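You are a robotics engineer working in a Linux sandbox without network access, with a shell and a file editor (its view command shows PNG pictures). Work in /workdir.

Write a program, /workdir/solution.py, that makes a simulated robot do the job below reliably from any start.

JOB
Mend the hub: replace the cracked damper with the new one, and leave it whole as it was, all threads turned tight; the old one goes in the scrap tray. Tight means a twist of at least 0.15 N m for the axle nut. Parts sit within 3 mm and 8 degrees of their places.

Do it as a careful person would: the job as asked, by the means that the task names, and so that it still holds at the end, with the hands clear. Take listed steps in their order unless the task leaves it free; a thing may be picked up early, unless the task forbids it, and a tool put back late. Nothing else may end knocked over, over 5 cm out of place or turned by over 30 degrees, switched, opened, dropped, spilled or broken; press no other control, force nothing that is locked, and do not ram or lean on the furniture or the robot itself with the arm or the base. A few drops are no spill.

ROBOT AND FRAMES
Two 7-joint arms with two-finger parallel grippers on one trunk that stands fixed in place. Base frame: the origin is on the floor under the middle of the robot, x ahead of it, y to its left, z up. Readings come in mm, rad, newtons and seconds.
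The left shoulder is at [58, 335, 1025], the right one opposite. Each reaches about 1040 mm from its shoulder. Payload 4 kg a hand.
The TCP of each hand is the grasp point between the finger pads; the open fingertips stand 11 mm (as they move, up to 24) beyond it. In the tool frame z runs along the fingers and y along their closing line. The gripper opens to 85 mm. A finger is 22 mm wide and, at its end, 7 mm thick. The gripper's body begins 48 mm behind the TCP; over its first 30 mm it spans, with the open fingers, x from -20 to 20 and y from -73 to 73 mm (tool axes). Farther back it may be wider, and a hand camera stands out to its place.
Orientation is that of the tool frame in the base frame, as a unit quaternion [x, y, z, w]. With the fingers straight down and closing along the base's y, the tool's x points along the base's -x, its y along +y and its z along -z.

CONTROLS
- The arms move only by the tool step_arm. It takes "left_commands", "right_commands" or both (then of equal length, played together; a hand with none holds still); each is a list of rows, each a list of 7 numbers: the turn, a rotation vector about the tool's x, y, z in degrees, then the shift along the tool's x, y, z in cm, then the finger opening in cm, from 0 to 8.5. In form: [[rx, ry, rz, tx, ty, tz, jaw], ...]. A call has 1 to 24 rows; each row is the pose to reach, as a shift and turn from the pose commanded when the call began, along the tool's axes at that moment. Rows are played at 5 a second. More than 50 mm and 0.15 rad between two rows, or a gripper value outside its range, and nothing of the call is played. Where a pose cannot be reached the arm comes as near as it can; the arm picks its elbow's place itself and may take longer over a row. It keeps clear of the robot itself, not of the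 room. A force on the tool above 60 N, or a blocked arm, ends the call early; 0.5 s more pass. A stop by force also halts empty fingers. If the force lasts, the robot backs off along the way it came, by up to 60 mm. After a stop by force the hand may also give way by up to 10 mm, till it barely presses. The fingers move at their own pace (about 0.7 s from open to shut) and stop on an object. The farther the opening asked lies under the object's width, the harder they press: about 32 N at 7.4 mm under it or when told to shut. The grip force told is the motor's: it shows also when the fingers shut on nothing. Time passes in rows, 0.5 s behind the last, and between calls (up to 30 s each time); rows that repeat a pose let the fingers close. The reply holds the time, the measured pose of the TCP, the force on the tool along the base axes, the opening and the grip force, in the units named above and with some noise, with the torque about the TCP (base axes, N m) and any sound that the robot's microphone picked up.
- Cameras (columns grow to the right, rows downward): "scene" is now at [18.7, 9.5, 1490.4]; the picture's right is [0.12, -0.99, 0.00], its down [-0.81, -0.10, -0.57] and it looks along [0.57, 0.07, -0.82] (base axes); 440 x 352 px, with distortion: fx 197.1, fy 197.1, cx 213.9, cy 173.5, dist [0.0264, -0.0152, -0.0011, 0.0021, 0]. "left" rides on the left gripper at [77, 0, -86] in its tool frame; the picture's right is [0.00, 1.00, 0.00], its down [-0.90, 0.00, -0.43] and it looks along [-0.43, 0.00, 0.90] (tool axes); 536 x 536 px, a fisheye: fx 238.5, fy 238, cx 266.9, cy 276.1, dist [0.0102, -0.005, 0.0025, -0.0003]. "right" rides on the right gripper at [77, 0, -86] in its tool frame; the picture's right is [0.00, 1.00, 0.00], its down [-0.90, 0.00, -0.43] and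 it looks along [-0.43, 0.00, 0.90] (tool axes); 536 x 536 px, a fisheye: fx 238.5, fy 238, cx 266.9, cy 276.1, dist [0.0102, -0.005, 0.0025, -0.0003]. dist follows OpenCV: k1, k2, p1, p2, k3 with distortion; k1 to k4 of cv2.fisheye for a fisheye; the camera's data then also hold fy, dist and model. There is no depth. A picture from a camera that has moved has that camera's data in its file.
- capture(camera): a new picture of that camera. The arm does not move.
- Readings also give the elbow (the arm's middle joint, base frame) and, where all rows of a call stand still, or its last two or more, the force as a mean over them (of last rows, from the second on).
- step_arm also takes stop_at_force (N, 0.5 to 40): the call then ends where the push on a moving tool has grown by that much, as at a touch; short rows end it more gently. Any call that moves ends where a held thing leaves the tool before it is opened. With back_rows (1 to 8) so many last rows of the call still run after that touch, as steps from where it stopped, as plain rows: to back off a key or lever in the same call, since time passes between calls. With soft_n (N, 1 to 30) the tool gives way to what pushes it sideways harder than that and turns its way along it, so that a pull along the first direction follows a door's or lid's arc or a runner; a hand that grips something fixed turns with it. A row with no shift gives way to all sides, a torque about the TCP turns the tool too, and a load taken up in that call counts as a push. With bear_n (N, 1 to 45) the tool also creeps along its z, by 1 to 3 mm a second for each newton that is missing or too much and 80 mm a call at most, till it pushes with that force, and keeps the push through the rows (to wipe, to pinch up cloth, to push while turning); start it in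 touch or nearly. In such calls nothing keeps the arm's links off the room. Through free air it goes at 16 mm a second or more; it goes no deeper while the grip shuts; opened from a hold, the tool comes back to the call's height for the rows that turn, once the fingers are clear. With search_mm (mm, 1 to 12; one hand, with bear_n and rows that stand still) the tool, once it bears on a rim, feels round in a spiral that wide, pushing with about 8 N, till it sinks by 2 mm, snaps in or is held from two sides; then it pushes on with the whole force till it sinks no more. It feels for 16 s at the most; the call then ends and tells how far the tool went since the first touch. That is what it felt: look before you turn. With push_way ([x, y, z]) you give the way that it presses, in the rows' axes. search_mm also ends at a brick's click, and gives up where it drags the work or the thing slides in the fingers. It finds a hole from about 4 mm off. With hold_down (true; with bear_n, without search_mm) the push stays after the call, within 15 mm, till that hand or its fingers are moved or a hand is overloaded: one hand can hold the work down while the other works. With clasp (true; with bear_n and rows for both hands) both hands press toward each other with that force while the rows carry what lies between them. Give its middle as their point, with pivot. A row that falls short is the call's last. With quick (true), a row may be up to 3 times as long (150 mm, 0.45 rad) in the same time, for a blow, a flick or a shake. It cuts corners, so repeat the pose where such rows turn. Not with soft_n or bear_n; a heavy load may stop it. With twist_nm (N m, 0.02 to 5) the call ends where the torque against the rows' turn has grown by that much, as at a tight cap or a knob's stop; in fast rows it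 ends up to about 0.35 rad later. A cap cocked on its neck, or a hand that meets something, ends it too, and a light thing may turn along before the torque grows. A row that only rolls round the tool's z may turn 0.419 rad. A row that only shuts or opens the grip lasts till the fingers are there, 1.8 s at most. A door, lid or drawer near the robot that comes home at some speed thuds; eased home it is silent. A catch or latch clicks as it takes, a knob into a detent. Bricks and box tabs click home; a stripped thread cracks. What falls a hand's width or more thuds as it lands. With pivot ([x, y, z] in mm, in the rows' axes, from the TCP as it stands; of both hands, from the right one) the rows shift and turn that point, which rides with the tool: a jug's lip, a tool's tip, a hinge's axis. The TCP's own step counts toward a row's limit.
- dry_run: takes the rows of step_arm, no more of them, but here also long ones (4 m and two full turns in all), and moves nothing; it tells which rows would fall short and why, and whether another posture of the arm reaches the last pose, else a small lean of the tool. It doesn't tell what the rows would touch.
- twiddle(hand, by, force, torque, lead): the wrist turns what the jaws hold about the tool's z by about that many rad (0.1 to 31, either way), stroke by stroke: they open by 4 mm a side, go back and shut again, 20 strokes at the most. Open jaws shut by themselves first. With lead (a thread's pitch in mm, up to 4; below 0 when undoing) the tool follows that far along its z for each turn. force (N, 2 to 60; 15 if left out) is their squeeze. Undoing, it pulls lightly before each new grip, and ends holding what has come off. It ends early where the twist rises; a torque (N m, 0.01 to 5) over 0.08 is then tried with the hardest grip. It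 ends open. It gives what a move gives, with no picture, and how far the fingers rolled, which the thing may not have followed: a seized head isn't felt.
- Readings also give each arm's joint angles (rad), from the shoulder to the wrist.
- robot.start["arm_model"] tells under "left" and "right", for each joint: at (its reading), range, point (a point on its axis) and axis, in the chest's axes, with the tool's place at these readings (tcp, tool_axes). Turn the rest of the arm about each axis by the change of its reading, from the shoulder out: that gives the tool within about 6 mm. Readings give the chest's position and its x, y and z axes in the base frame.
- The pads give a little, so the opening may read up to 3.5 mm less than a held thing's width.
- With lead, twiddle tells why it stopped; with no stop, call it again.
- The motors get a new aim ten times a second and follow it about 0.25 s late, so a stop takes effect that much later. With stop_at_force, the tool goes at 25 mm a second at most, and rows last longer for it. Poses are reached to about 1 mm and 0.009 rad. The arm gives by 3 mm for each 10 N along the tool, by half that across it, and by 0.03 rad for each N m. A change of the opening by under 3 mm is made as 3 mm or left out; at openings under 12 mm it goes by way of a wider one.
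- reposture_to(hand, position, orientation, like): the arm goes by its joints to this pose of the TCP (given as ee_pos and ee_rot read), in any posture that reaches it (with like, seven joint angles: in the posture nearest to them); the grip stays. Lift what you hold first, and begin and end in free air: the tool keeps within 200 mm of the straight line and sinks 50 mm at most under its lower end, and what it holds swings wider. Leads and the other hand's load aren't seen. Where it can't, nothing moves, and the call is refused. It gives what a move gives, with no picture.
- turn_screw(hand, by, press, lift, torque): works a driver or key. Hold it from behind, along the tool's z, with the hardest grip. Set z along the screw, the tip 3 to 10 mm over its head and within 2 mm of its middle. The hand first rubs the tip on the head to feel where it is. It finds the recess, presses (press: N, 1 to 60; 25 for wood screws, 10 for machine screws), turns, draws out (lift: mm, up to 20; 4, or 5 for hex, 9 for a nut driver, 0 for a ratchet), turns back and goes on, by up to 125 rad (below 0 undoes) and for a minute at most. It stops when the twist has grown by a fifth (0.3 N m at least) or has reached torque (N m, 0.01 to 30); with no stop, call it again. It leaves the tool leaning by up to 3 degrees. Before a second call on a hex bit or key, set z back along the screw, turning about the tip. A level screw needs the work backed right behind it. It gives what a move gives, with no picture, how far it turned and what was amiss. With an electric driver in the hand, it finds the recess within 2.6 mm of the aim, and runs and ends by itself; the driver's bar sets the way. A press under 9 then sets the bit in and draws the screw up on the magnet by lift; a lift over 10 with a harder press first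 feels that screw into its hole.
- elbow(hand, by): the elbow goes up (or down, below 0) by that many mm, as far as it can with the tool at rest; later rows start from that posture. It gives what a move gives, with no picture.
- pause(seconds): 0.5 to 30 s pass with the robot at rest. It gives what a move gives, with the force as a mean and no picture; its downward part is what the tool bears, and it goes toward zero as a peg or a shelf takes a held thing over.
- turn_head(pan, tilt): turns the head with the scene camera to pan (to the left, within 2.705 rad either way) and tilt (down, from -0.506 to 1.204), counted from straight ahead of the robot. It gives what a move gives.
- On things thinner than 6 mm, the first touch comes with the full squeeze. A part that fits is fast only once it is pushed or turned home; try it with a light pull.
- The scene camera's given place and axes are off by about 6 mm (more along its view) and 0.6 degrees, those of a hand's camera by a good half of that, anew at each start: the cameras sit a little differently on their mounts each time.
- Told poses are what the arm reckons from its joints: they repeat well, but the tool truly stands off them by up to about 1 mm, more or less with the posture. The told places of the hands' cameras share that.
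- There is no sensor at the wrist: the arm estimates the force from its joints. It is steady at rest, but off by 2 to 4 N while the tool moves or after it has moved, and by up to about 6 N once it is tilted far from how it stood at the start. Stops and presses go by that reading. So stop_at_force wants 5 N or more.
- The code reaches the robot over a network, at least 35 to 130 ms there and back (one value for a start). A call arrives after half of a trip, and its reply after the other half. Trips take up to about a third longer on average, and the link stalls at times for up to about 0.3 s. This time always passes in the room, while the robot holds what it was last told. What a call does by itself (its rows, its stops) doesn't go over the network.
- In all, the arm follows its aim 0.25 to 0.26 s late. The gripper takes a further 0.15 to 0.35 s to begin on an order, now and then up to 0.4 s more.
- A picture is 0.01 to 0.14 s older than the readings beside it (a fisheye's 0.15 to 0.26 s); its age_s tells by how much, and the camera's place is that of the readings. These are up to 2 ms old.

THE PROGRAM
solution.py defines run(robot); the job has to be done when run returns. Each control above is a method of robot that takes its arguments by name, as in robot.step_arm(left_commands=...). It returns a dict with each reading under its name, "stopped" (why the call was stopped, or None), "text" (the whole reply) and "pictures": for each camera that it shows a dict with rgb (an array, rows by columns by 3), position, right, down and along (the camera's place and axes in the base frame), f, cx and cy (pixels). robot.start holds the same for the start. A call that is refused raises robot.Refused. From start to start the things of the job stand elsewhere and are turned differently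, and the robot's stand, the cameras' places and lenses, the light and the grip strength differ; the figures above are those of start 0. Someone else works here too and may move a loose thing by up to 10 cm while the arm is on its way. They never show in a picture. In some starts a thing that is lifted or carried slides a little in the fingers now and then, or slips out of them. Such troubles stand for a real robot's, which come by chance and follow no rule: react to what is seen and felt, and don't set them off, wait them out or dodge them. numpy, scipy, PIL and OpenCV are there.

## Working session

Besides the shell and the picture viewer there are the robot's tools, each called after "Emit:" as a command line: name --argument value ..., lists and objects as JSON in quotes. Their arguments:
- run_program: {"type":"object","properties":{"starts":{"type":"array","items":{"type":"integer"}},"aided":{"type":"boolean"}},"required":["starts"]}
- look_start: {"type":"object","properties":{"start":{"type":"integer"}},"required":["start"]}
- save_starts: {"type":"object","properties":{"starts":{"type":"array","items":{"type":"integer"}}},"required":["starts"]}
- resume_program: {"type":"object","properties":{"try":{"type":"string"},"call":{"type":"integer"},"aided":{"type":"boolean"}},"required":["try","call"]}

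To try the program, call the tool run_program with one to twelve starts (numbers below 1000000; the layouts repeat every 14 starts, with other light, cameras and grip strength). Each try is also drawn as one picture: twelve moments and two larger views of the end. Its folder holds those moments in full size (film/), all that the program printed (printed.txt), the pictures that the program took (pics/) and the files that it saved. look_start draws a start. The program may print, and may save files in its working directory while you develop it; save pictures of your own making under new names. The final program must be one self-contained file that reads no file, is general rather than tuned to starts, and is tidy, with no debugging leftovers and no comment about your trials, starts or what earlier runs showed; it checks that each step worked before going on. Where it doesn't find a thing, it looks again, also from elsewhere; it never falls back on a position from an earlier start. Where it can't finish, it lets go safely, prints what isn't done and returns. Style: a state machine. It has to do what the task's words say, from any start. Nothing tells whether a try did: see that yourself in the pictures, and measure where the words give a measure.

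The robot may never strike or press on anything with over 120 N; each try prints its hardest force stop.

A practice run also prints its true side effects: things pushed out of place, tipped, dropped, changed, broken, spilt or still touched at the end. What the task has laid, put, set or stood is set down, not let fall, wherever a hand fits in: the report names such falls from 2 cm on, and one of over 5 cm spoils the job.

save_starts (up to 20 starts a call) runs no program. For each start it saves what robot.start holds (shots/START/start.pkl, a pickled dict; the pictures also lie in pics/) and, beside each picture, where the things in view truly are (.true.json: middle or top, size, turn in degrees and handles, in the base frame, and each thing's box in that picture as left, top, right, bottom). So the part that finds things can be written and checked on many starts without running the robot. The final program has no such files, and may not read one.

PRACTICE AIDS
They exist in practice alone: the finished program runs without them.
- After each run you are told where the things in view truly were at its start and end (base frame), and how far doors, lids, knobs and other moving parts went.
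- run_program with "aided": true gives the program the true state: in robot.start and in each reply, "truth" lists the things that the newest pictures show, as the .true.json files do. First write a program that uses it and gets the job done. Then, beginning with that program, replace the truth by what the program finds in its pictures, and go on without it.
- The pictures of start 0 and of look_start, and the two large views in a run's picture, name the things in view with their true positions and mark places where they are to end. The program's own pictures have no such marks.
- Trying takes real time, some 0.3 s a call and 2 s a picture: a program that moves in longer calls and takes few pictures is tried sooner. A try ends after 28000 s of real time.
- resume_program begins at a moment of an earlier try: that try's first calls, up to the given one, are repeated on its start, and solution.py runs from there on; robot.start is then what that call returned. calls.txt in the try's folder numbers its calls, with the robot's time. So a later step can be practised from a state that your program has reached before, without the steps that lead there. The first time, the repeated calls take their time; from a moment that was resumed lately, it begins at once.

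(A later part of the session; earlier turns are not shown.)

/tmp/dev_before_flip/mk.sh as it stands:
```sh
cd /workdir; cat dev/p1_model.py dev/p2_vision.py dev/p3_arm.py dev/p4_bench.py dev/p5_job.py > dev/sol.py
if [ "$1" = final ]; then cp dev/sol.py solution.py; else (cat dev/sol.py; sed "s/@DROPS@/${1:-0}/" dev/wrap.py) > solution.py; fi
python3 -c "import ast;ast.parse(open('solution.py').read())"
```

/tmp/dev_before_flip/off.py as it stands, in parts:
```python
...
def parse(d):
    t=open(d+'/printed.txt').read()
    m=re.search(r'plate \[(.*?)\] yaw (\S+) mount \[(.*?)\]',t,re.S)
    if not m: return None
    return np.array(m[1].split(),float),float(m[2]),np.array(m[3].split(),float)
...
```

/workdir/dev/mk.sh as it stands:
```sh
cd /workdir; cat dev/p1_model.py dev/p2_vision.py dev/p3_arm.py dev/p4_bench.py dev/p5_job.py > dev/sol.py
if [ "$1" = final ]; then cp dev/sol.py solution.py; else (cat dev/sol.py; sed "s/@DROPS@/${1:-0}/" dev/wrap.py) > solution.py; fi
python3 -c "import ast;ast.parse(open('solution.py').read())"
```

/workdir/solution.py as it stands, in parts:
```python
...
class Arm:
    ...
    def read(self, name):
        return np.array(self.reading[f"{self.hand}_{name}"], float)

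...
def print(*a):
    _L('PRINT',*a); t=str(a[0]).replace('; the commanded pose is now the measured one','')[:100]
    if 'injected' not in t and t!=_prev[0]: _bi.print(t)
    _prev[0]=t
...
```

Emit:
run_program --starts '[1,3,6,8,9,11,12,13]' --aided true

```text
start 1: the program ran to its end; ended at 677 s after 247 calls; force stops 0; side effects: none; picture: runs/037_start1/film.png
truly, at the start (base frame, mm): damper middle [558.0, 145.0, 752.0], turned -80.0 degrees; sprocket carrier middle [663.0, 23.0, 809.0], turned -45.0 degrees; dust shield middle [663.0, 23.0, 835.0], turned -45.0 degrees; axle nut middle [663.0, 23.0, 866.0], turned -45.0 degrees; scrap tray top [513.0, -18.0, 744.0], turned 65.0 degrees; scrap tray middle [513.0, -18.0, 753.0], turned 65.0 degrees
truly, at the end (base frame, mm): damper middle [696.0, 23.0, 790.0], turned -45.0 degrees; damper middle [663.0, 56.0, 790.0], turned -45.0 degrees; damper middle [558.0, 145.0, 752.0], turned -80.0 degrees; damper middle [663.0, -10.0, 790.0], turned -45.0 degrees; sprocket carrier middle [653.0, -218.0, 761.0], turned 16.0 degrees; dust shield middle [625.0, 134.0, 745.0], turned 105.0 degrees; axle spacer middle [423.0, 22.0, 749.0], turned -33.0 degrees; axle nut middle [548.0, 82.0, 747.0], turned -62.0 degrees; cracked damper middle [630.0, 23.0, 790.0], turned -45.0 degrees; scrap tray top [513.0, -18.0, 744.0], turned 65.0 degrees
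park: stopped in row 9 (left hand): the held thing left the tool
inject 50
take_by_pins: the left arm fell short
Not done: the new damper is not fitted; the sprocket carrier is not fitted; the dust shield is not f
calls 247 real 335 surveys 9 rescues 0 drags 0 flips 0

start 3: the program ran to its end; ended at 601 s after 160 calls; force stops 0; side effects: rh carrier on the floor; picture: runs/037_start3/film.png
truly, at the start (base frame, mm): damper middle [689.0, 7.0, 752.0], turned -107.0 degrees; sprocket carrier middle [663.0, 165.0, 809.0], turned -45.0 degrees; dust shield middle [663.0, 165.0, 835.0], turned -45.0 degrees; axle spacer middle [663.0, 165.0, 850.0], turned -45.0 degrees; axle nut middle [663.0, 165.0, 866.0], turned -45.0 degrees; scrap tray top [533.0, 93.0, 744.0], turned -5.0 degrees; scrap tray middle [533.0, 93.0, 753.0], turned -5.0 degrees
truly, at the end (base frame, mm): damper middle [696.0, 165.0, 790.0], turned -45.0 degrees; damper middle [663.0, 198.0, 790.0], turned -45.0 degrees; damper middle [689.0, 7.0, 752.0], turned -107.0 degrees; damper middle [662.0, 132.0, 790.0], turned -45.0 degrees; sprocket carrier middle [414.0, 620.0, 21.0], turned 152.0 degrees; dust shield middle [424.0, 156.0, 745.0], turned -30.0 degrees; axle spacer middle [609.0, 281.0, 749.0], turned -30.0 degrees; axle nut middle [621.0, 6.0, 747.0], turned 165.0 degrees; cracked damper middle [630.0, 165.0, 790.0], turned -45.0 degrees; scrap tray top [533.0, 93.0, 744.0], turned -5.0 degrees
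inject 56
survey: not found: sprocket carrier
Not done: the new damper is not fitted; the sprocket carrier is not fitted; the dust shield is not f
calls 160 real 366 surveys 2 rescues 0 drags 0 flips 0

start 6: the program ran to its end; ended at 517 s after 145 calls; force stops 0; side effects: none; picture: runs/037_start6/film.png
truly, at the start (base frame, mm): damper middle [518.0, -68.0, 752.0], turned -170.0 degrees; sprocket carrier middle [663.0, -48.0, 809.0], turned -45.0 degrees; dust shield middle [663.0, -48.0, 835.0], turned -45.0 degrees; axle spacer middle [663.0, -48.0, 850.0], turned -45.0 degrees; axle nut middle [663.0, -48.0, 866.0], turned -45.0 degrees; scrap tray top [579.0, 50.0, 744.0], turned -171.0 degrees; scrap tray middle [579.0, 50.0, 753.0], turned -171.0 degrees; leaflet middle [808.0, 98.0, 873.0], turned -45.0 degrees
truly, at the end (base frame, mm): damper middle [696.0, -48.0, 790.0], turned -45.0 degrees; damper middle [662.0, -15.0, 790.0], turned -45.0 degrees; damper middle [518.0, -68.0, 752.0], turned -170.0 degrees; damper middle [663.0, -81.0, 790.0], turned -45.0 degrees; sprocket carrier middle [635.0, -220.0, 761.0], turned 42.0 degrees; dust shield middle [737.0, -158.0, 745.0], turned -120.0 degrees; axle spacer middle [450.0, -58.0, 749.0], turned -60.0 degrees; axle nut middle [567.0, -131.0, 747.0], turned -14.0 degrees; cracked damper middle [630.0, -48.0, 790.0], turned -45.0 degrees; scrap tray top [579.0, 50.0, 744.0], turned -171.0 degrees; scrap tray middle [579.0, 50.0, 753.0], turned -171.0 degrees; leaflet middle [808.0, 98.0, 873.0], turned -45.0 degrees; red tape measure middle [963.0, -161.0, 749.0], turned -20.0 degrees
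inject 32
reached find_cracked
calls 145 real 266 surveys 2 rescues 0 drags 0 flips 1

start 8: the program ran to its end; ended at 407 s after 96 calls; force stops 0; side effects: none; picture: runs/037_start8/film.png
truly, at the start (base frame, mm): damper middle [680.0, -176.0, 752.0], turned 65.0 degrees; sprocket carrier middle [592.0, -48.0, 809.0], turned -45.0 degrees; dust shield middle [592.0, -48.0, 835.0], turned -45.0 degrees; axle spacer middle [592.0, -48.0, 850.0], turned -45.0 degrees; axle nut middle [592.0, -48.0, 866.0], turned -45.0 degrees; scrap tray top [463.0, -108.0, 744.0], turned 166.0 degrees; scrap tray middle [463.0, -108.0, 753.0], turned 166.0 degrees
truly, at the end (base frame, mm): damper middle [625.0, -48.0, 790.0], turned -45.0 degrees; damper middle [592.0, -15.0, 790.0], turned -45.0 degrees; damper middle [680.0, -176.0, 752.0], turned 65.0 degrees; damper middle [592.0, -81.0, 790.0], turned -56.0 degrees; sprocket carrier middle [487.0, -205.0, 761.0], turned 121.0 degrees; dust shield middle [355.0, -55.0, 745.0], turned -45.0 degrees; axle spacer middle [472.0, -8.0, 749.0], turned -75.0 degrees; axle nut middle [521.0, 56.0, 747.0], turned 15.0 degrees; cracked damper middle [559.0, -47.0, 790.0], turned -45.0 degrees; scrap tray top [436.0, -67.0, 744.0], turned 166.0 degrees; scrap tray middle [436.0, -67.0, 753.0], turned 166.0 degrees; leaflet middle [751.0, 84.0, 873.0], turned -47.0 degrees; red tape measure middle [892.0, -161.0, 749.0], turned -20.0 degrees
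inject 9
reached find_cracked
calls 96 real 212 surveys 1 rescues 0 drags 0 flips 0

start 9: the program ran to its end; ended at 505 s after 137 calls; force stops 0; side effects: none; picture: runs/037_start9/film.png
truly, at the start (base frame, mm): damper middle [571.0, -177.0, 752.0], turned -154.0 degrees; sprocket carrier middle [627.0, -12.0, 809.0], turned -45.0 degrees; dust shield middle [627.0, -12.0, 835.0], turned -45.0 degrees; axle spacer middle [627.0, -12.0, 850.0], turned -45.0 degrees; axle nut middle [627.0, -12.0, 866.0], turned -45.0 degrees; scrap tray top [486.0, -82.0, 744.0], turned -9.0 degrees; scrap tray middle [486.0, -82.0, 753.0], turned -9.0 degrees; leaflet middle [784.0, 122.0, 873.0], turned -45.0 degrees
truly, at the end (base frame, mm): damper middle [660.0, -12.0, 790.0], turned -45.0 degrees; damper middle [627.0, 21.0, 790.0], turned -46.0 degrees; damper middle [571.0, -177.0, 752.0], turned -154.0 degrees; damper middle [627.0, -45.0, 790.0], turned -45.0 degrees; sprocket carrier middle [486.0, 55.0, 761.0], turned -139.0 degrees; dust shield middle [375.0, -17.0, 745.0], turned -45.0 degrees; axle spacer middle [702.0, -117.0, 749.0], turned -120.0 degrees; axle nut middle [638.0, -144.0, 747.0], turned -30.0 degrees; cracked damper middle [594.0, -12.0, 790.0], turned -44.0 degrees; scrap tray top [486.0, -82.0, 744.0], turned -9.0 degrees; scrap tray middle [486.0, -82.0, 753.0], turned -9.0 degrees; leaflet middle [785.0, 122.0, 873.0], turned -45.0 degrees
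inject 8
reached find_cracked
calls 137 real 288 surveys 2 rescues 1 drags 0 flips 0

start 11: the program ran to its end; ended at 518 s after 146 calls; force stops 0; side effects: none; picture: runs/037_start11/film.png
truly, at the start (base frame, mm): damper middle [468.0, 411.0, 752.0], turned 50.0 degrees; sprocket carrier middle [452.0, 585.0, 809.0], turned 0.0 degrees; dust shield middle [452.0, 585.0, 835.0], turned 0.0 degrees; axle spacer middle [452.0, 585.0, 850.0], turned 0.0 degrees; axle nut middle [452.0, 585.0, 866.0], turned 0.0 degrees; scrap tray top [326.0, 495.0, 744.0], turned 15.0 degrees; scrap tray middle [326.0, 495.0, 753.0], turned 15.0 degrees; leaflet middle [473.0, 794.0, 873.0], turned 0.0 degrees
truly, at the end (base frame, mm): damper middle [475.0, 608.0, 790.0], turned 0.0 degrees; damper middle [429.0, 608.0, 790.0], turned 0.0 degrees; damper middle [468.0, 411.0, 752.0], turned 50.0 degrees; damper middle [475.0, 562.0, 790.0], turned 1.0 degrees; sprocket carrier middle [571.0, 453.0, 761.0], turned 90.0 degrees; dust shield middle [392.0, 402.0, 745.0], turned -60.0 degrees; axle spacer middle [576.0, 619.0, 749.0], turned -45.0 degrees; axle nut middle [330.0, 607.0, 747.0], turned 60.0 degrees; cracked damper middle [429.0, 562.0, 790.0], turned 0.0 degrees; scrap tray top [326.0, 495.0, 744.0], turned 15.0 degrees; scrap tray middle [326.0, 495.0, 753.0], turned 15.0 degrees; red tape measure middle [745.0, 717.0, 749.0], turned 25.0 degrees; leaflet middle [473.0, 794.0, 873.0], turned 0.0 degrees; blue t-shirt middle [967.0, 580.0, 765.0], its own corners (two of the hem, then the upper outer ends) [[952.0, 542.0, 742.0], [1001.0, 583.0, 779.0], [1074.0, 602.0, 758.0], [862.0, 528.0, 741.0]], the middle of its top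 edge [1020.0, 700.0, 745.0], 22% lying open
inject 47
reached find_cracked
calls 146 real 276 surveys 2 rescues 0 drags 0 flips 1

start 12: the program ran to its end; ended at 559 s after 173 calls; force stops 0; side effects: rh carrier on the floor; picture: runs/037_start12/film.png
truly, at the start (base frame, mm): damper middle [504.0, -54.0, 752.0], turned 29.0 degrees; sprocket carrier middle [592.0, 94.0, 809.0], turned -45.0 degrees; dust shield middle [592.0, 94.0, 835.0], turned -45.0 degrees; axle spacer middle [592.0, 94.0, 850.0], turned -45.0 degrees; axle nut middle [592.0, 94.0, 866.0], turned -45.0 degrees; scrap tray top [423.0, 50.0, 744.0], turned 26.0 degrees; scrap tray middle [423.0, 50.0, 753.0], turned 26.0 degrees
truly, at the end (base frame, mm): damper middle [625.0, 94.0, 790.0], turned -45.0 degrees; damper middle [592.0, 127.0, 790.0], turned -45.0 degrees; damper middle [504.0, -54.0, 752.0], turned 29.0 degrees; damper middle [592.0, 61.0, 790.0], turned -45.0 degrees; sprocket carrier middle [314.0, -73.0, 21.0], turned -39.0 degrees; dust shield middle [659.0, -26.0, 745.0], turned -30.0 degrees; axle spacer middle [565.0, -107.0, 749.0], turned -44.0 degrees; axle nut middle [583.0, -40.0, 747.0], turned 118.0 degrees; cracked damper middle [559.0, 94.0, 790.0], turned -45.0 degrees; scrap tray top [390.0, 97.0, 4.0], turned 126.0 degrees
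inject 14
survey: not found: sprocket carrier
Not done: the new damper is not fitted; the sprocket carrier is not fitted; the dust shield is not f
calls 173 real 311 surveys 2 rescues 0 drags 0 flips 0

start 13: the program ran to its end; ended at 722 s after 231 calls; force stops 0; side effects: rh carrier on the floor; picture: runs/037_start13/film.png
truly, at the start (base frame, mm): damper middle [487.0, -214.0, 752.0], turned 45.0 degrees; sprocket carrier middle [556.0, -12.0, 809.0], turned -45.0 degrees; dust shield middle [556.0, -12.0, 835.0], turned -45.0 degrees; axle spacer middle [556.0, -12.0, 850.0], turned -45.0 degrees; axle nut middle [556.0, -12.0, 866.0], turned -45.0 degrees; scrap tray top [400.0, -19.0, 744.0], turned 121.0 degrees; leaflet middle [698.0, 117.0, 873.0], turned -43.0 degrees; scrap tray middle [400.0, -19.0, 753.0], turned 121.0 degrees
truly, at the end (base frame, mm): damper middle [589.0, -12.0, 790.0], turned -45.0 degrees; damper middle [556.0, 21.0, 790.0], turned -45.0 degrees; damper middle [487.0, -214.0, 752.0], turned 45.0 degrees; damper middle [556.0, -45.0, 790.0], turned -46.0 degrees; sprocket carrier middle [600.0, -128.0, 21.0], turned -148.0 degrees; dust shield middle [666.0, -94.0, 745.0], turned -90.0 degrees; axle spacer middle [470.0, -105.0, 749.0], turned -75.0 degrees; axle nut middle [494.0, 96.0, 747.0], turned 0.0 degrees; cracked damper middle [523.0, -12.0, 790.0], turned -45.0 degrees; scrap tray top [400.0, -19.0, 744.0], turned 121.0 degrees
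inject 48
survey: not found: sprocket carrier
Not done: the new damper is not fitted; the sprocket carrier is not fitted; the dust shield is not f
calls 231 real 436 surveys 2 rescues 0 drags 0 flips 0
```

```bash
cd /workdir && grep -n "^==\|INJECT\|PRINT" runs/037_start13/log.txt | cut -c1-160 | tail -30; grep -n "INJECT" -A14 runs/037_start13/log.txt | cut -c1-420
```

```text
1:== find_hub  0
7:== measure_hub  4
35:== undo_nut axle nut 20
50:== park axle nut 29
67:== take_off axle spacer 38
76:== park axle spacer 44
93:== take_off dust shield 53
102:== park dust shield 59
119:== take_off sprocket carrier 68
135:== park sprocket carrier 80
138:INJECT sprocket carrier 48
140:PRINT park: the held thing left the tool (injected)
141:== recover sprocket carrier 82
144:== survey sprocket carrier 84
235:PRINT survey: not found: sprocket carrier
236:== recover sprocket carrier 156
238:== survey sprocket carrier 157
329:PRINT survey: not found: sprocket carrier
330:== leave sprocket carrier 229
333:PRINT Not done: the new damper is not fitted; the sprocket carrier is not fitted; the dust shield is not fitted; the axle spacer is not fitted; the axle nut
138:INJECT sprocket carrier 48
139-82 step_arm right 377.1 [562.3, -60.2, 938.4] F [-1.1, -1.1, 0.4] Tz 0.22 w 65.2 0.1 j [-0.15, 1.18, 0.11, 1.26, 0.22] el [313.0, -224.0, 1344.0] []
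140-PRINT park: the held thing left the tool (injected)
141-== recover sprocket carrier 82
142-83 step_arm right 378.3 [562.3, -60.1, 938.5] F [-0.7, -1.2, 0.4] Tz 0.22 w 75.2 0.0 j [-0.15, 1.18, 0.11, 1.26, 0.22] el [313.0, -224.0, 1344.0] ['heard: thud']
143-84 step_arm right 379.1 [562.2, -60.2, 938.4] F [-0.9, -1.5, 0.1] Tz 0.22 w 75.2 0.1 j [-0.15, 1.18, 0.11, 1.26, 0.22] el [313.0, -224.0, 1344.0] []
144-== survey sprocket carrier 84
145-85 step_arm right 382.7 [562.4, -59.6, 916.2] F [-0.7, -1.4, 0.0] Tz 0.1 w 85.2 0.1 j [-0.56, 1.22, 0.41, 1.24, 1.72] el [351.0, -273.0, 1324.0] []
146-86 capture [('damper', [589.0, -12.0, 790.0], -45.0, 0), ('damper', [556.0, 21.0, 790.0], -45.0, 0), ('damper', [487.0, -214.0, 752.0], 45.0, 0), ('damper', [556.0, -45.0, 790.0], -46.0, 0), ('sprocket carrier', [600.0, -128.0, 21.0], -148.0, 0), ('dust shield', [666.0, -94.0, 745.0], -90.0, 0), ('axle spacer', [470.0, -105.0, 749.0], -75.0, 0), ('axle nut', [494.0, 96.0, 747.0], 0.0, 0), ('cracked damper', [523.
147-87 step_arm right 386.6 [562.6, -59.8, 916.3] F [-0.2, -0.3, -0.2] Tz 0.2 w 85.2 0.0 j [-0.14, 1.22, 0.1, 1.2, 0.2] el [318.0, -222.0, 1339.0] []
148-88 capture [('damper', [589.0, -12.0, 790.0], -45.0, 0), ('damper', [556.0, 21.0, 790.0], -45.0, 0), ('damper', [487.0, -214.0, 752.0], 45.0, 0), ('damper', [556.0, -45.0, 790.0], -46.0, 0), ('sprocket carrier', [600.0, -128.0, 21.0], -148.0, 0), ('dust shield', [666.0, -94.0, 745.0], -90.0, 0), ('axle spacer', [470.0, -105.0, 749.0], -75.0, 0), ('axle nut', [494.0, 96.0, 747.0], 0.0, 0), ('cracked damper', [523.
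149-89 step_arm right 391.1 [561.9, -60.3, 915.8] F [-0.1, -1.3, 0.0] Tz -0.05 w 85.2 0.0 j [0.37, 1.24, -0.26, 1.22, -1.66] el [284.0, -156.0, 1336.0] []
150-90 capture [('damper', [589.0, -12.0, 790.0], -45.0, 0), ('damper', [556.0, 21.0, 790.0], -45.0, 0), ('damper', [487.0, -214.0, 752.0], 45.0, 0), ('damper', [556.0, -45.0, 790.0], -46.0, 0), ('sprocket carrier', [600.0, -128.0, 21.0], -148.0, 0), ('dust shield', [666.0, -94.0, 745.0], -90.0, 0), ('axle spacer', [470.0, -105.0, 749.0], -75.0, 0), ('axle nut', [494.0, 96.0, 747.0], 0.0, 0), ('cracked damper', [523.
151-   . find_tray  -> True 0.1s
152-   . guesses  -> () 6.3s
```

View /workdir/runs/037_start13/film.png

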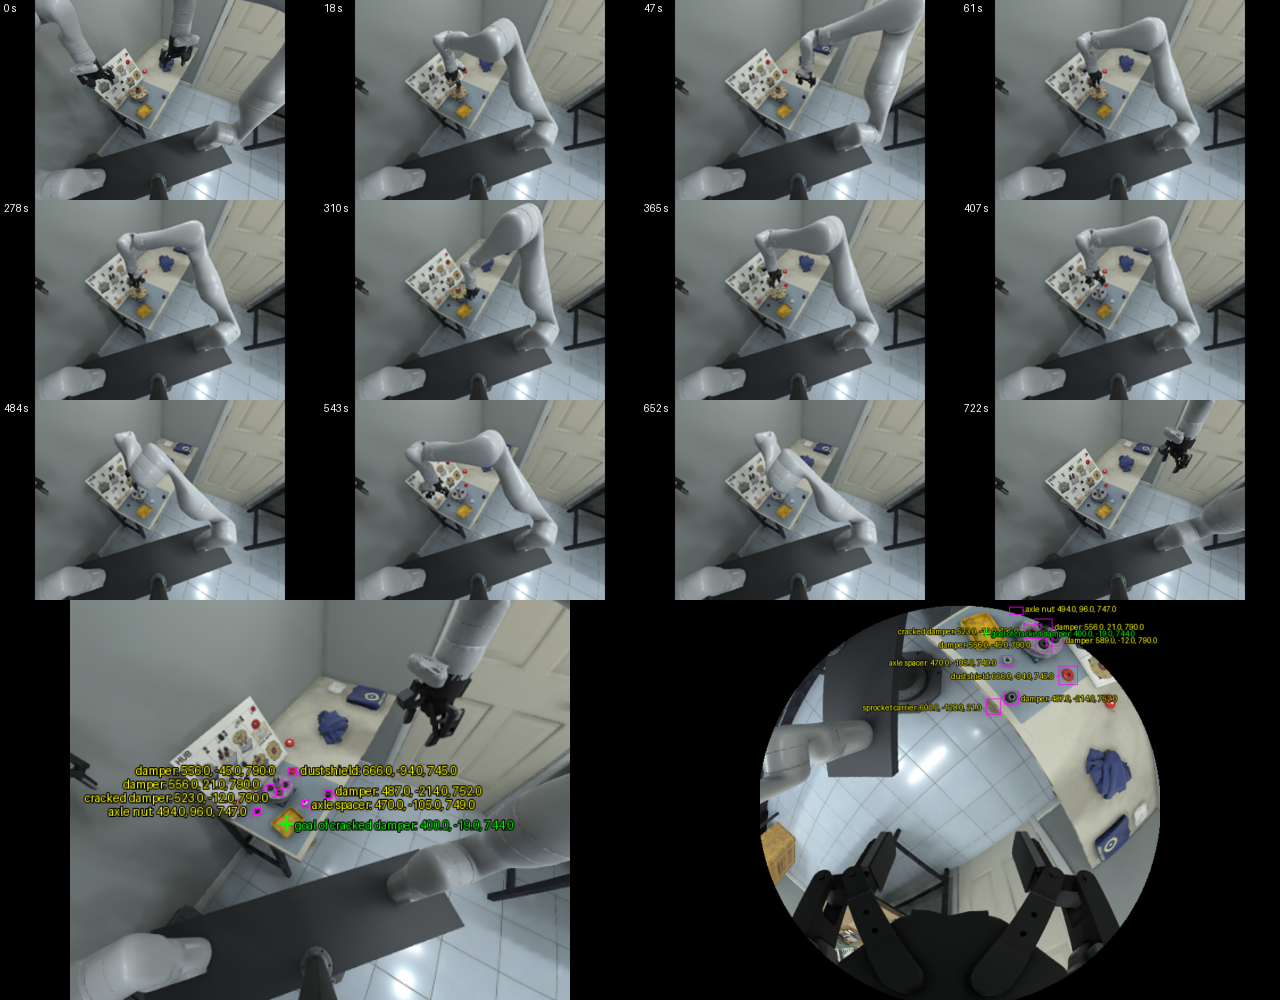

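```bash
cd /workdir && grep -c "refused" runs/037_*/log.txt; sh dev/mk.sh -1 && echo built
```

```text
runs/037_start1/log.txt:0
runs/037_start11/log.txt:0
runs/037_start12/log.txt:0
runs/037_start13/log.txt:0
runs/037_start3/log.txt:0
runs/037_start6/log.txt:0
runs/037_start8/log.txt:0
runs/037_start9/log.txt:0
built
```

Emit:
run_program --starts '[0,2,4,5,7,10]' --aided true

```text
start 0: the program ran to its end; ended at 820 s after 234 calls; force stops 0; side effects: none; picture: runs/038_start0/film.png
truly, at the start (base frame, mm): damper middle [526.0, 91.0, 752.0], turned -132.0 degrees; sprocket carrier middle [627.0, -12.0, 809.0], turned -45.0 degrees; dust shield middle [627.0, -12.0, 835.0], turned -45.0 degrees; axle spacer middle [627.0, -12.0, 850.0], turned -45.0 degrees; axle nut middle [627.0, -12.0, 866.0], turned -45.0 degrees; scrap tray top [497.0, -68.0, 744.0], turned 79.0 degrees; scrap tray middle [497.0, -68.0, 753.0], turned 79.0 degrees
truly, at the end (base frame, mm): damper middle [594.0, -12.0, 790.0], turned -176.0 degrees; damper middle [627.0, -45.0, 790.0], turned -45.0 degrees; sprocket carrier middle [628.0, -12.0, 809.0], turned -45.0 degrees; dust shield middle [627.0, -12.0, 835.0], turned -56.0 degrees; axle spacer middle [627.0, -13.0, 850.0], turned -45.0 degrees; axle nut middle [627.0, -12.0, 866.0], turned -71.0 degrees; cracked damper middle [501.0, -66.0, 756.0], turned -56.0 degrees; scrap tray top [498.0, -68.0, 744.0], turned 79.0 degrees
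slide take_off axle spacer 8.7
slide take_off sprocket carrier 8.0
slide fetch sprocket carrier 9.9
The hub is mended.
calls 234 real 408 surveys 1 rescues 0 drags 0 flips 0

start 2: the program ran to its end; ended at 835 s after 241 calls; force stops 0; side effects: none; picture: runs/038_start2/film.png
truly, at the start (base frame, mm): damper middle [600.0, -24.0, 752.0], turned 86.0 degrees; sprocket carrier middle [663.0, 94.0, 809.0], turned -45.0 degrees; dust shield middle [663.0, 94.0, 835.0], turned -45.0 degrees; axle spacer middle [663.0, 94.0, 850.0], turned -45.0 degrees; axle nut middle [663.0, 94.0, 866.0], turned -45.0 degrees; scrap tray top [516.0, 58.0, 744.0], turned 133.0 degrees; scrap tray middle [516.0, 58.0, 753.0], turned 133.0 degrees
truly, at the end (base frame, mm): sprocket carrier middle [663.0, 94.0, 809.0], turned -45.0 degrees; dust shield middle [663.0, 94.0, 835.0], turned -45.0 degrees; axle spacer middle [663.0, 93.0, 850.0], turned -60.0 degrees; axle nut middle [663.0, 94.0, 866.0], turned 103.0 degrees; cracked damper middle [520.0, 56.0, 756.0], turned -9.0 degrees; scrap tray top [517.0, 58.0, 744.0], turned 133.0 degrees
slide take_off axle spacer 11.6
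slide take_off sprocket carrier 8.2
slide take_off cracked damper 6.7
take_off: stopped in row 1 (left hand): the held thing left the tool
The hub is mended.
calls 241 real 389 surveys 1 rescues 0 drags 0 flips 0

start 4: the program ran to its end; ended at 902 s after 273 calls; force stops 0; side effects: none; picture: runs/038_start4/film.png
truly, at the start (base frame, mm): damper middle [500.0, -110.0, 752.0], turned -64.0 degrees; sprocket carrier middle [592.0, -48.0, 809.0], turned -45.0 degrees; dust shield middle [592.0, -48.0, 835.0], turned -45.0 degrees; axle nut middle [592.0, -48.0, 866.0], turned -45.0 degrees; scrap tray top [455.0, -6.0, 744.0], turned 45.0 degrees; scrap tray middle [455.0, -6.0, 753.0], turned 45.0 degrees; leaflet middle [740.0, 84.0, 873.0], turned -46.0 degrees
truly, at the end (base frame, mm): damper middle [559.0, -47.0, 790.0], turned -64.0 degrees; sprocket carrier middle [592.0, -47.0, 809.0], turned -45.0 degrees; dust shield middle [591.0, -48.0, 835.0], turned -45.0 degrees; axle spacer middle [592.0, -47.0, 850.0], turned -45.0 degrees; axle nut middle [592.0, -48.0, 866.0], turned -75.0 degrees; cracked damper middle [460.0, -4.0, 756.0], turned -90.0 degrees; scrap tray top [456.0, -5.0, 744.0], turned 45.0 degrees
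slide take_off sprocket carrier 11.0
slide fetch axle spacer 10.6
fit: the axle spacer stopped 10 mm short of its seat
The hub is mended.
calls 273 real 455 surveys 2 rescues 0 drags 0 flips 0

start 5: the program ran to its end; ended at 816 s after 223 calls; force stops 0; side effects: none; picture: runs/038_start5/film.png
truly, at the start (base frame, mm): damper middle [520.0, -24.0, 752.0], turned 35.0 degrees; sprocket carrier middle [627.0, -83.0, 809.0], turned -45.0 degrees; dust shield middle [627.0, -83.0, 835.0], turned -45.0 degrees; axle nut middle [627.0, -83.0, 866.0], turned -45.0 degrees; scrap tray top [690.0, -221.0, 744.0], turned -127.0 degrees
truly, at the end (base frame, mm): damper middle [594.0, -83.0, 790.0], turned 19.0 degrees; sprocket carrier middle [627.0, -83.0, 809.0], turned -45.0 degrees; dust shield middle [628.0, -83.0, 835.0], turned -45.0 degrees; axle spacer middle [628.0, -83.0, 850.0], turned -45.0 degrees; axle nut middle [627.0, -83.0, 866.0], turned -76.0 degrees; cracked damper middle [692.0, -218.0, 756.0], turned -82.0 degrees; scrap tray top [692.0, -221.0, 744.0], turned -127.0 degrees
slide take_off sprocket carrier 7.9
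slide fetch sprocket carrier 10.1
slide fetch axle nut 4.4
The hub is mended.
calls 223 real 389 surveys 0 rescues 0 drags 0 flips 0

start 7: the program ran to its end; ended at 850 s after 243 calls; force stops 0; side effects: none; picture: runs/038_start7/film.png
truly, at the start (base frame, mm): damper middle [576.0, -25.0, 752.0], turned -105.0 degrees; sprocket carrier middle [698.0, -83.0, 809.0], turned -45.0 degrees; dust shield middle [698.0, -83.0, 835.0], turned -45.0 degrees; axle spacer middle [698.0, -83.0, 850.0], turned -45.0 degrees; axle nut middle [698.0, -83.0, 866.0], turned -45.0 degrees; scrap tray top [615.0, -217.0, 744.0], turned -4.0 degrees; scrap tray middle [615.0, -217.0, 753.0], turned -4.0 degrees
truly, at the end (base frame, mm): damper middle [665.0, -82.0, 790.0], turned -149.0 degrees; sprocket carrier middle [698.0, -83.0, 809.0], turned -45.0 degrees; dust shield middle [698.0, -82.0, 835.0], turned -45.0 degrees; axle spacer middle [698.0, -82.0, 850.0], turned -39.0 degrees; axle nut middle [698.0, -83.0, 866.0], turned -75.0 degrees; cracked damper middle [613.0, -214.0, 756.0], turned 39.0 degrees; scrap tray top [616.0, -216.0, 744.0], turned -4.0 degrees
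slide take_off axle spacer 9.8
slide take_off sprocket carrier 9.3
slide fetch new damper 5.3
The hub is mended.
calls 243 real 408 surveys 2 rescues 0 drags 0 flips 0

start 10: the program ran to its end; ended at 913 s after 271 calls; force stops 0; side effects: none; picture: runs/038_start10/film.png
truly, at the start (base frame, mm): damper middle [636.0, -190.0, 752.0], turned -27.0 degrees; sprocket carrier middle [627.0, -12.0, 809.0], turned -45.0 degrees; dust shield middle [627.0, -12.0, 835.0], turned -45.0 degrees; axle spacer middle [627.0, -12.0, 850.0], turned -45.0 degrees; axle nut middle [627.0, -12.0, 866.0], turned -45.0 degrees; scrap tray top [543.0, 74.0, 744.0], turned 24.0 degrees; scrap tray middle [543.0, 74.0, 753.0], turned 24.0 degrees
truly, at the end (base frame, mm): damper middle [594.0, -12.0, 790.0], turned -41.0 degrees; sprocket carrier middle [627.0, -12.0, 809.0], turned -45.0 degrees; dust shield middle [627.0, -12.0, 835.0], turned -45.0 degrees; axle spacer middle [627.0, -12.0, 850.0], turned -45.0 degrees; axle nut middle [627.0, -12.0, 866.0], turned -75.0 degrees; cracked damper middle [546.0, 76.0, 756.0], turned 68.0 degrees; scrap tray top [545.0, 76.0, 744.0], turned 24.0 degrees
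slide take_off sprocket carrier 7.9
slide fetch sprocket carrier 8.3
slide fetch axle nut 4.6
fit: the axle nut stopped 5 mm short of its seat
The hub is mended.
calls 271 real 447 surveys 2 rescues 0 drags 0 flips 0
```

```bash
cd /workdir && sh dev/mk.sh final && awk 'length>120{print FILENAME": "FNR": "length}' solution.py; python3 - <<'E'
import ast,re,collections
src=open('solution.py').read(); t=ast.parse(src)
defs=[]
for n in ast.walk(t):
    if isinstance(n,(ast.FunctionDef,ast.ClassDef)): defs.append(n.name)
for n in t.body:
    if isinstance(n,ast.Assign):
        for x in ast.walk(n.targets[0]):
            if isinstance(x,ast.Name): defs.append(x.id)
    if isinstance(n,(ast.Import,ast.ImportFrom)): defs+= [a.asname or a.name for a in n.names]
use=collections.Counter()
for n in ast.walk(t):
    if isinstance(n,ast.Name) and isinstance(n.ctx,ast.Load): use[n.id]+=1
    if isinstance(n,ast.Attribute) and isinstance(n.ctx,ast.Load): use[n.attr]+=1
print('unused',[d for d in defs if not use[d] and not d.startswith('__')])
attrs={n.attr for n in ast.walk(t) if isinstance(n,ast.Attribute) and isinstance(n.ctx,ast.Store)}
print('unread attrs',[a for a in attrs if not use[a]])
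for f in ast.walk(t):
    if isinstance(f,ast.FunctionDef):
        st={n.id for n in ast.walk(f) if isinstance(n,ast.Name) and isinstance(n.ctx,ast.Store)}|{a.arg for a in f.args.args}
        ld={n.id for n in ast.walk(f) if isinstance(n,ast.Name) and isinstance(n.ctx,ast.Load)}
        u=st-ld-{'_','self'}
        if u: print(f.name,u)
print(re.findall(r'.*(?:print\(|open\(|truth|pickle).*',src))
print(len(src.splitlines()))
E
cp solution.py dev/final_v2.py
```

```text
unused []
unread attrs []
['                print(f"{state.__name__}: {trouble}")', '                print(f"leaving: {trouble}")', '            print("The hub is mended.")', '        print(f"Not done: {\'; \'.join(undone) or \'the last look at the work\'}.")']
1682
```

Emit:
run_program --starts '[148,149,150,151,152,153,154,155,156,157,158,159]'

```text
start 148: the program ran to its end; ended at 812 s after 222 calls; force stops 0; side effects: none; picture: runs/039_start148/film.png
truly, at the start (base frame, mm): damper middle [680.0, -176.0, 752.0], turned 65.0 degrees; sprocket carrier middle [592.0, -48.0, 809.0], turned -45.0 degrees; dust shield middle [592.0, -48.0, 835.0], turned -45.0 degrees; axle spacer middle [592.0, -48.0, 850.0], turned -45.0 degrees; axle nut middle [592.0, -48.0, 866.0], turned -45.0 degrees; scrap tray top [463.0, -108.0, 744.0], turned 166.0 degrees; leaflet middle [751.0, 84.0, 873.0], turned -47.0 degrees; scrap tray middle [463.0, -108.0, 753.0], turned 166.0 degrees
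truly, at the end (base frame, mm): damper middle [559.0, -48.0, 790.0], turned 35.0 degrees; sprocket carrier middle [592.0, -48.0, 809.0], turned -45.0 degrees; dust shield middle [592.0, -47.0, 835.0], turned -45.0 degrees; axle spacer middle [592.0, -47.0, 850.0], turned -165.0 degrees; axle nut middle [592.0, -48.0, 866.0], turned -76.0 degrees; cracked damper middle [466.0, -108.0, 756.0], turned 31.0 degrees; scrap tray top [463.0, -108.0, 744.0], turned 166.0 degrees
The hub is mended.

start 149: the program ran to its end; ended at 882 s after 265 calls; force stops 0; side effects: none; picture: runs/039_start149/film.png
truly, at the start (base frame, mm): damper middle [571.0, -177.0, 752.0], turned -154.0 degrees; sprocket carrier middle [627.0, -12.0, 809.0], turned -45.0 degrees; dust shield middle [627.0, -12.0, 835.0], turned -45.0 degrees; axle spacer middle [627.0, -12.0, 850.0], turned -45.0 degrees; axle nut middle [627.0, -12.0, 866.0], turned -45.0 degrees; scrap tray top [486.0, -82.0, 744.0], turned -9.0 degrees; scrap tray middle [486.0, -82.0, 753.0], turned -9.0 degrees
truly, at the end (base frame, mm): damper middle [594.0, -12.0, 790.0], turned 176.0 degrees; damper middle [627.0, -45.0, 790.0], turned -45.0 degrees; sprocket carrier middle [627.0, -12.0, 809.0], turned -45.0 degrees; dust shield middle [627.0, -12.0, 835.0], turned -45.0 degrees; axle spacer middle [627.0, -13.0, 850.0], turned -45.0 degrees; axle nut middle [627.0, -12.0, 866.0], turned -76.0 degrees; cracked damper middle [487.0, -79.0, 756.0], turned 36.0 degrees; scrap tray top [486.0, -81.0, 744.0], turned -9.0 degrees
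take_off: stopped in row 5 (right hand): the held thing left the tool; the commanded pose is now the measured one
fit: stopped in row 4 (right hand): the held thing left the tool; the commanded pose is now the measured one
The hub is mended.

start 150: the program ran to its end; ended at 854 s after 251 calls; force stops 0; side effects: none; picture: runs/039_start150/film.png
truly, at the start (base frame, mm): damper middle [636.0, -190.0, 752.0], turned -27.0 degrees; sprocket carrier middle [627.0, -12.0, 809.0], turned -45.0 degrees; dust shield middle [627.0, -12.0, 835.0], turned -45.0 degrees; axle spacer middle [627.0, -12.0, 850.0], turned -45.0 degrees; axle nut middle [627.0, -12.0, 866.0], turned -45.0 degrees; scrap tray top [543.0, 74.0, 744.0], turned 24.0 degrees
truly, at the end (base frame, mm): sprocket carrier middle [628.0, -12.0, 809.0], turned -45.0 degrees; dust shield middle [628.0, -12.0, 835.0], turned -45.0 degrees; axle spacer middle [628.0, -12.0, 850.0], turned -45.0 degrees; axle nut middle [627.0, -12.0, 866.0], turned -77.0 degrees; cracked damper middle [544.0, 75.0, 756.0], turned -110.0 degrees; scrap tray top [544.0, 74.0, 744.0], turned 24.0 degrees
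The hub is mended.

start 151: the program ran to its end; ended at 784 s after 224 calls; force stops 0; side effects: none; picture: runs/039_start151/film.png
truly, at the start (base frame, mm): damper middle [468.0, 412.0, 752.0], turned 50.0 degrees; sprocket carrier middle [452.0, 585.0, 809.0], turned 0.0 degrees; dust shield middle [452.0, 585.0, 835.0], turned 0.0 degrees; axle spacer middle [452.0, 585.0, 850.0], turned 0.0 degrees; axle nut middle [452.0, 585.0, 866.0], turned 0.0 degrees; scrap tray top [325.0, 495.0, 744.0], turned 15.0 degrees; scrap tray middle [325.0, 495.0, 753.0], turned 15.0 degrees; leaflet middle [473.0, 794.0, 873.0], turned 0.0 degrees
truly, at the end (base frame, mm): sprocket carrier middle [451.0, 585.0, 809.0], turned 0.0 degrees; dust shield middle [452.0, 586.0, 835.0], turned 0.0 degrees; axle spacer middle [452.0, 585.0, 850.0], turned 0.0 degrees; axle nut middle [452.0, 585.0, 866.0], turned -30.0 degrees; cracked damper middle [328.0, 496.0, 756.0], turned 59.0 degrees; scrap tray top [325.0, 496.0, 744.0], turned 15.0 degrees; scrap tray middle [325.0, 496.0, 753.0], turned 15.0 degrees
The hub is mended.

start 152: the program ran to its end; ended at 825 s after 247 calls; force stops 0; side effects: none; picture: runs/039_start152/film.png
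truly, at the start (base frame, mm): damper middle [504.0, -54.0, 752.0], turned 29.0 degrees; sprocket carrier middle [592.0, 94.0, 809.0], turned -45.0 degrees; dust shield middle [592.0, 94.0, 835.0], turned -45.0 degrees; axle spacer middle [592.0, 94.0, 850.0], turned -45.0 degrees; axle nut middle [592.0, 94.0, 866.0], turned -45.0 degrees; scrap tray top [423.0, 50.0, 744.0], turned 26.0 degrees; scrap tray middle [423.0, 50.0, 753.0], turned 26.0 degrees; leaflet middle [737.0, 223.0, 873.0], turned -43.0 degrees
truly, at the end (base frame, mm): sprocket carrier middle [592.0, 94.0, 809.0], turned -46.0 degrees; dust shield middle [592.0, 94.0, 835.0], turned -30.0 degrees; axle spacer middle [591.0, 94.0, 850.0], turned -49.0 degrees; axle nut middle [592.0, 94.0, 866.0], turned 96.0 degrees; cracked damper middle [423.0, 51.0, 756.0], turned -109.0 degrees; scrap tray top [424.0, 50.0, 744.0], turned 26.0 degrees
fetch: the jaws did not shut on the dust shield
The hub is mended.

start 153: the program ran to its end; ended at 790 s after 222 calls; force stops 0; side effects: none; picture: runs/039_start153/film.png
truly, at the start (base frame, mm): damper middle [487.0, -214.0, 752.0], turned 45.0 degrees; sprocket carrier middle [556.0, -12.0, 809.0], turned -45.0 degrees; dust shield middle [556.0, -12.0, 835.0], turned -45.0 degrees; axle spacer middle [556.0, -12.0, 850.0], turned -45.0 degrees; axle nut middle [556.0, -12.0, 866.0], turned -45.0 degrees; scrap tray top [400.0, -19.0, 744.0], turned 121.0 degrees; scrap tray middle [400.0, -19.0, 753.0], turned 121.0 degrees
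truly, at the end (base frame, mm): damper middle [524.0, -12.0, 790.0], turned 31.0 degrees; sprocket carrier middle [557.0, -12.0, 809.0], turned -45.0 degrees; dust shield middle [557.0, -12.0, 835.0], turned -45.0 degrees; axle spacer middle [557.0, -12.0, 850.0], turned -45.0 degrees; axle nut middle [556.0, -12.0, 866.0], turned -74.0 degrees; cracked damper middle [400.0, -17.0, 756.0], turned -13.0 degrees; scrap tray top [400.0, -19.0, 744.0], turned 121.0 degrees
The hub is mended.

start 154: the program ran to its end; ended at 808 s after 220 calls; force stops 0; side effects: none; picture: runs/039_start154/film.png
truly, at the start (base frame, mm): damper middle [526.0, 91.0, 752.0], turned -132.0 degrees; sprocket carrier middle [627.0, -12.0, 809.0], turned -45.0 degrees; dust shield middle [627.0, -12.0, 835.0], turned -45.0 degrees; axle spacer middle [627.0, -12.0, 850.0], turned -45.0 degrees; axle nut middle [627.0, -12.0, 866.0], turned -45.0 degrees; scrap tray top [497.0, -68.0, 744.0], turned 79.0 degrees; scrap tray middle [497.0, -68.0, 753.0], turned 79.0 degrees; leaflet middle [765.0, 120.0, 873.0], turned -47.0 degrees
truly, at the end (base frame, mm): damper middle [595.0, -12.0, 790.0], turned -177.0 degrees; damper middle [627.0, -45.0, 790.0], turned -45.0 degrees; sprocket carrier middle [627.0, -12.0, 809.0], turned -45.0 degrees; dust shield middle [627.0, -12.0, 835.0], turned -45.0 degrees; axle spacer middle [627.0, -12.0, 850.0], turned -45.0 degrees; axle nut middle [627.0, -12.0, 866.0], turned 46.0 degrees; cracked damper middle [501.0, -69.0, 756.0], turned -56.0 degrees; scrap tray top [498.0, -68.0, 744.0], turned 79.0 degrees
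The hub is mended.

start 155: the program ran to its end; ended at 811 s after 222 calls; force stops 0; side effects: none; picture: runs/039_start155/film.png
truly, at the start (base frame, mm): damper middle [558.0, 145.0, 752.0], turned -80.0 degrees; sprocket carrier middle [663.0, 23.0, 809.0], turned -45.0 degrees; dust shield middle [663.0, 23.0, 835.0], turned -45.0 degrees; axle nut middle [663.0, 23.0, 866.0], turned -45.0 degrees; scrap tray top [513.0, -18.0, 744.0], turned 65.0 degrees; scrap tray middle [513.0, -18.0, 753.0], turned 65.0 degrees
truly, at the end (base frame, mm): sprocket carrier middle [663.0, 23.0, 809.0], turned -45.0 degrees; dust shield middle [663.0, 23.0, 835.0], turned -45.0 degrees; axle spacer middle [662.0, 23.0, 850.0], turned -45.0 degrees; axle nut middle [663.0, 23.0, 866.0], turned -78.0 degrees; cracked damper middle [516.0, -21.0, 756.0], turned -70.0 degrees; scrap tray top [515.0, -20.0, 744.0], turned 65.0 degrees
The hub is mended.

start 156: the program ran to its end; ended at 804 s after 225 calls; force stops 0; side effects: none; picture: runs/039_start156/film.png
truly, at the start (base frame, mm): damper middle [600.0, -24.0, 752.0], turned 86.0 degrees; sprocket carrier middle [663.0, 94.0, 809.0], turned -45.0 degrees; dust shield middle [663.0, 94.0, 835.0], turned -45.0 degrees; axle nut middle [663.0, 94.0, 866.0], turned -45.0 degrees; scrap tray top [516.0, 58.0, 744.0], turned 133.0 degrees; scrap tray middle [516.0, 58.0, 753.0], turned 133.0 degrees; leaflet middle [814.0, 217.0, 873.0], turned -45.0 degrees
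truly, at the end (base frame, mm): sprocket carrier middle [663.0, 95.0, 809.0], turned -46.0 degrees; dust shield middle [663.0, 94.0, 835.0], turned 31.0 degrees; axle spacer middle [663.0, 95.0, 850.0], turned -45.0 degrees; axle nut middle [663.0, 94.0, 866.0], turned 104.0 degrees; cracked damper middle [518.0, 59.0, 756.0], turned -3.0 degrees; scrap tray top [517.0, 58.0, 744.0], turned 133.0 degrees
The hub is mended.

start 157: the program ran to its end; ended at 802 s after 223 calls; force stops 0; side effects: none; picture: runs/039_start157/film.png
truly, at the start (base frame, mm): damper middle [689.0, 7.0, 752.0], turned -107.0 degrees; sprocket carrier middle [663.0, 165.0, 809.0], turned -45.0 degrees; dust shield middle [663.0, 165.0, 835.0], turned -45.0 degrees; axle spacer middle [663.0, 165.0, 850.0], turned -45.0 degrees; axle nut middle [663.0, 165.0, 866.0], turned -45.0 degrees; scrap tray top [533.0, 93.0, 744.0], turned -5.0 degrees; scrap tray middle [533.0, 93.0, 753.0], turned -5.0 degrees; leaflet middle [817.0, 297.0, 873.0], turned -43.0 degrees
truly, at the end (base frame, mm): sprocket carrier middle [663.0, 165.0, 809.0], turned -45.0 degrees; dust shield middle [663.0, 165.0, 835.0], turned -55.0 degrees; axle spacer middle [663.0, 165.0, 850.0], turned -53.0 degrees; axle nut middle [663.0, 165.0, 866.0], turned 105.0 degrees; cracked damper middle [537.0, 95.0, 756.0], turned -138.0 degrees; scrap tray top [534.0, 93.0, 744.0], turned -5.0 degrees
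The hub is mended.

start 158: the program ran to its end; ended at 830 s after 221 calls; force stops 0; side effects: none; picture: runs/039_start158/film.png
truly, at the start (base frame, mm): damper middle [500.0, -110.0, 752.0], turned -64.0 degrees; sprocket carrier middle [592.0, -48.0, 809.0], turned -45.0 degrees; dust shield middle [592.0, -48.0, 835.0], turned -45.0 degrees; axle spacer middle [592.0, -48.0, 850.0], turned -45.0 degrees; axle nut middle [592.0, -48.0, 866.0], turned -45.0 degrees; scrap tray top [455.0, -6.0, 744.0], turned 45.0 degrees; scrap tray middle [455.0, -6.0, 753.0], turned 45.0 degrees; leaflet middle [740.0, 84.0, 873.0], turned -46.0 degrees
truly, at the end (base frame, mm): damper middle [559.0, -47.0, 790.0], turned -64.0 degrees; sprocket carrier middle [592.0, -47.0, 809.0], turned -45.0 degrees; dust shield middle [592.0, -47.0, 835.0], turned -46.0 degrees; axle spacer middle [592.0, -47.0, 850.0], turned -47.0 degrees; axle nut middle [592.0, -48.0, 866.0], turned -75.0 degrees; cracked damper middle [457.0, -5.0, 756.0], turned -90.0 degrees; scrap tray top [456.0, -5.0, 744.0], turned 45.0 degrees
The hub is mended.

start 159: the program ran to its end; ended at 836 s after 239 calls; force stops 0; side effects: none; picture: runs/039_start159/film.png
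truly, at the start (base frame, mm): damper middle [520.0, -24.0, 752.0], turned 35.0 degrees; sprocket carrier middle [627.0, -83.0, 809.0], turned -45.0 degrees; dust shield middle [627.0, -83.0, 835.0], turned -45.0 degrees; axle spacer middle [627.0, -83.0, 850.0], turned -45.0 degrees; axle nut middle [627.0, -83.0, 866.0], turned -45.0 degrees; scrap tray top [690.0, -221.0, 744.0], turned -127.0 degrees; scrap tray middle [690.0, -221.0, 753.0], turned -127.0 degrees
truly, at the end (base frame, mm): damper middle [594.0, -83.0, 790.0], turned 20.0 degrees; sprocket carrier middle [627.0, -83.0, 809.0], turned -45.0 degrees; dust shield middle [628.0, -83.0, 835.0], turned -45.0 degrees; axle spacer middle [628.0, -83.0, 850.0], turned -45.0 degrees; axle nut middle [627.0, -83.0, 866.0], turned -73.0 degrees; cracked damper middle [690.0, -219.0, 756.0], turned -82.0 degrees; scrap tray top [691.0, -221.0, 744.0], turned -127.0 degrees
The hub is mended.
```

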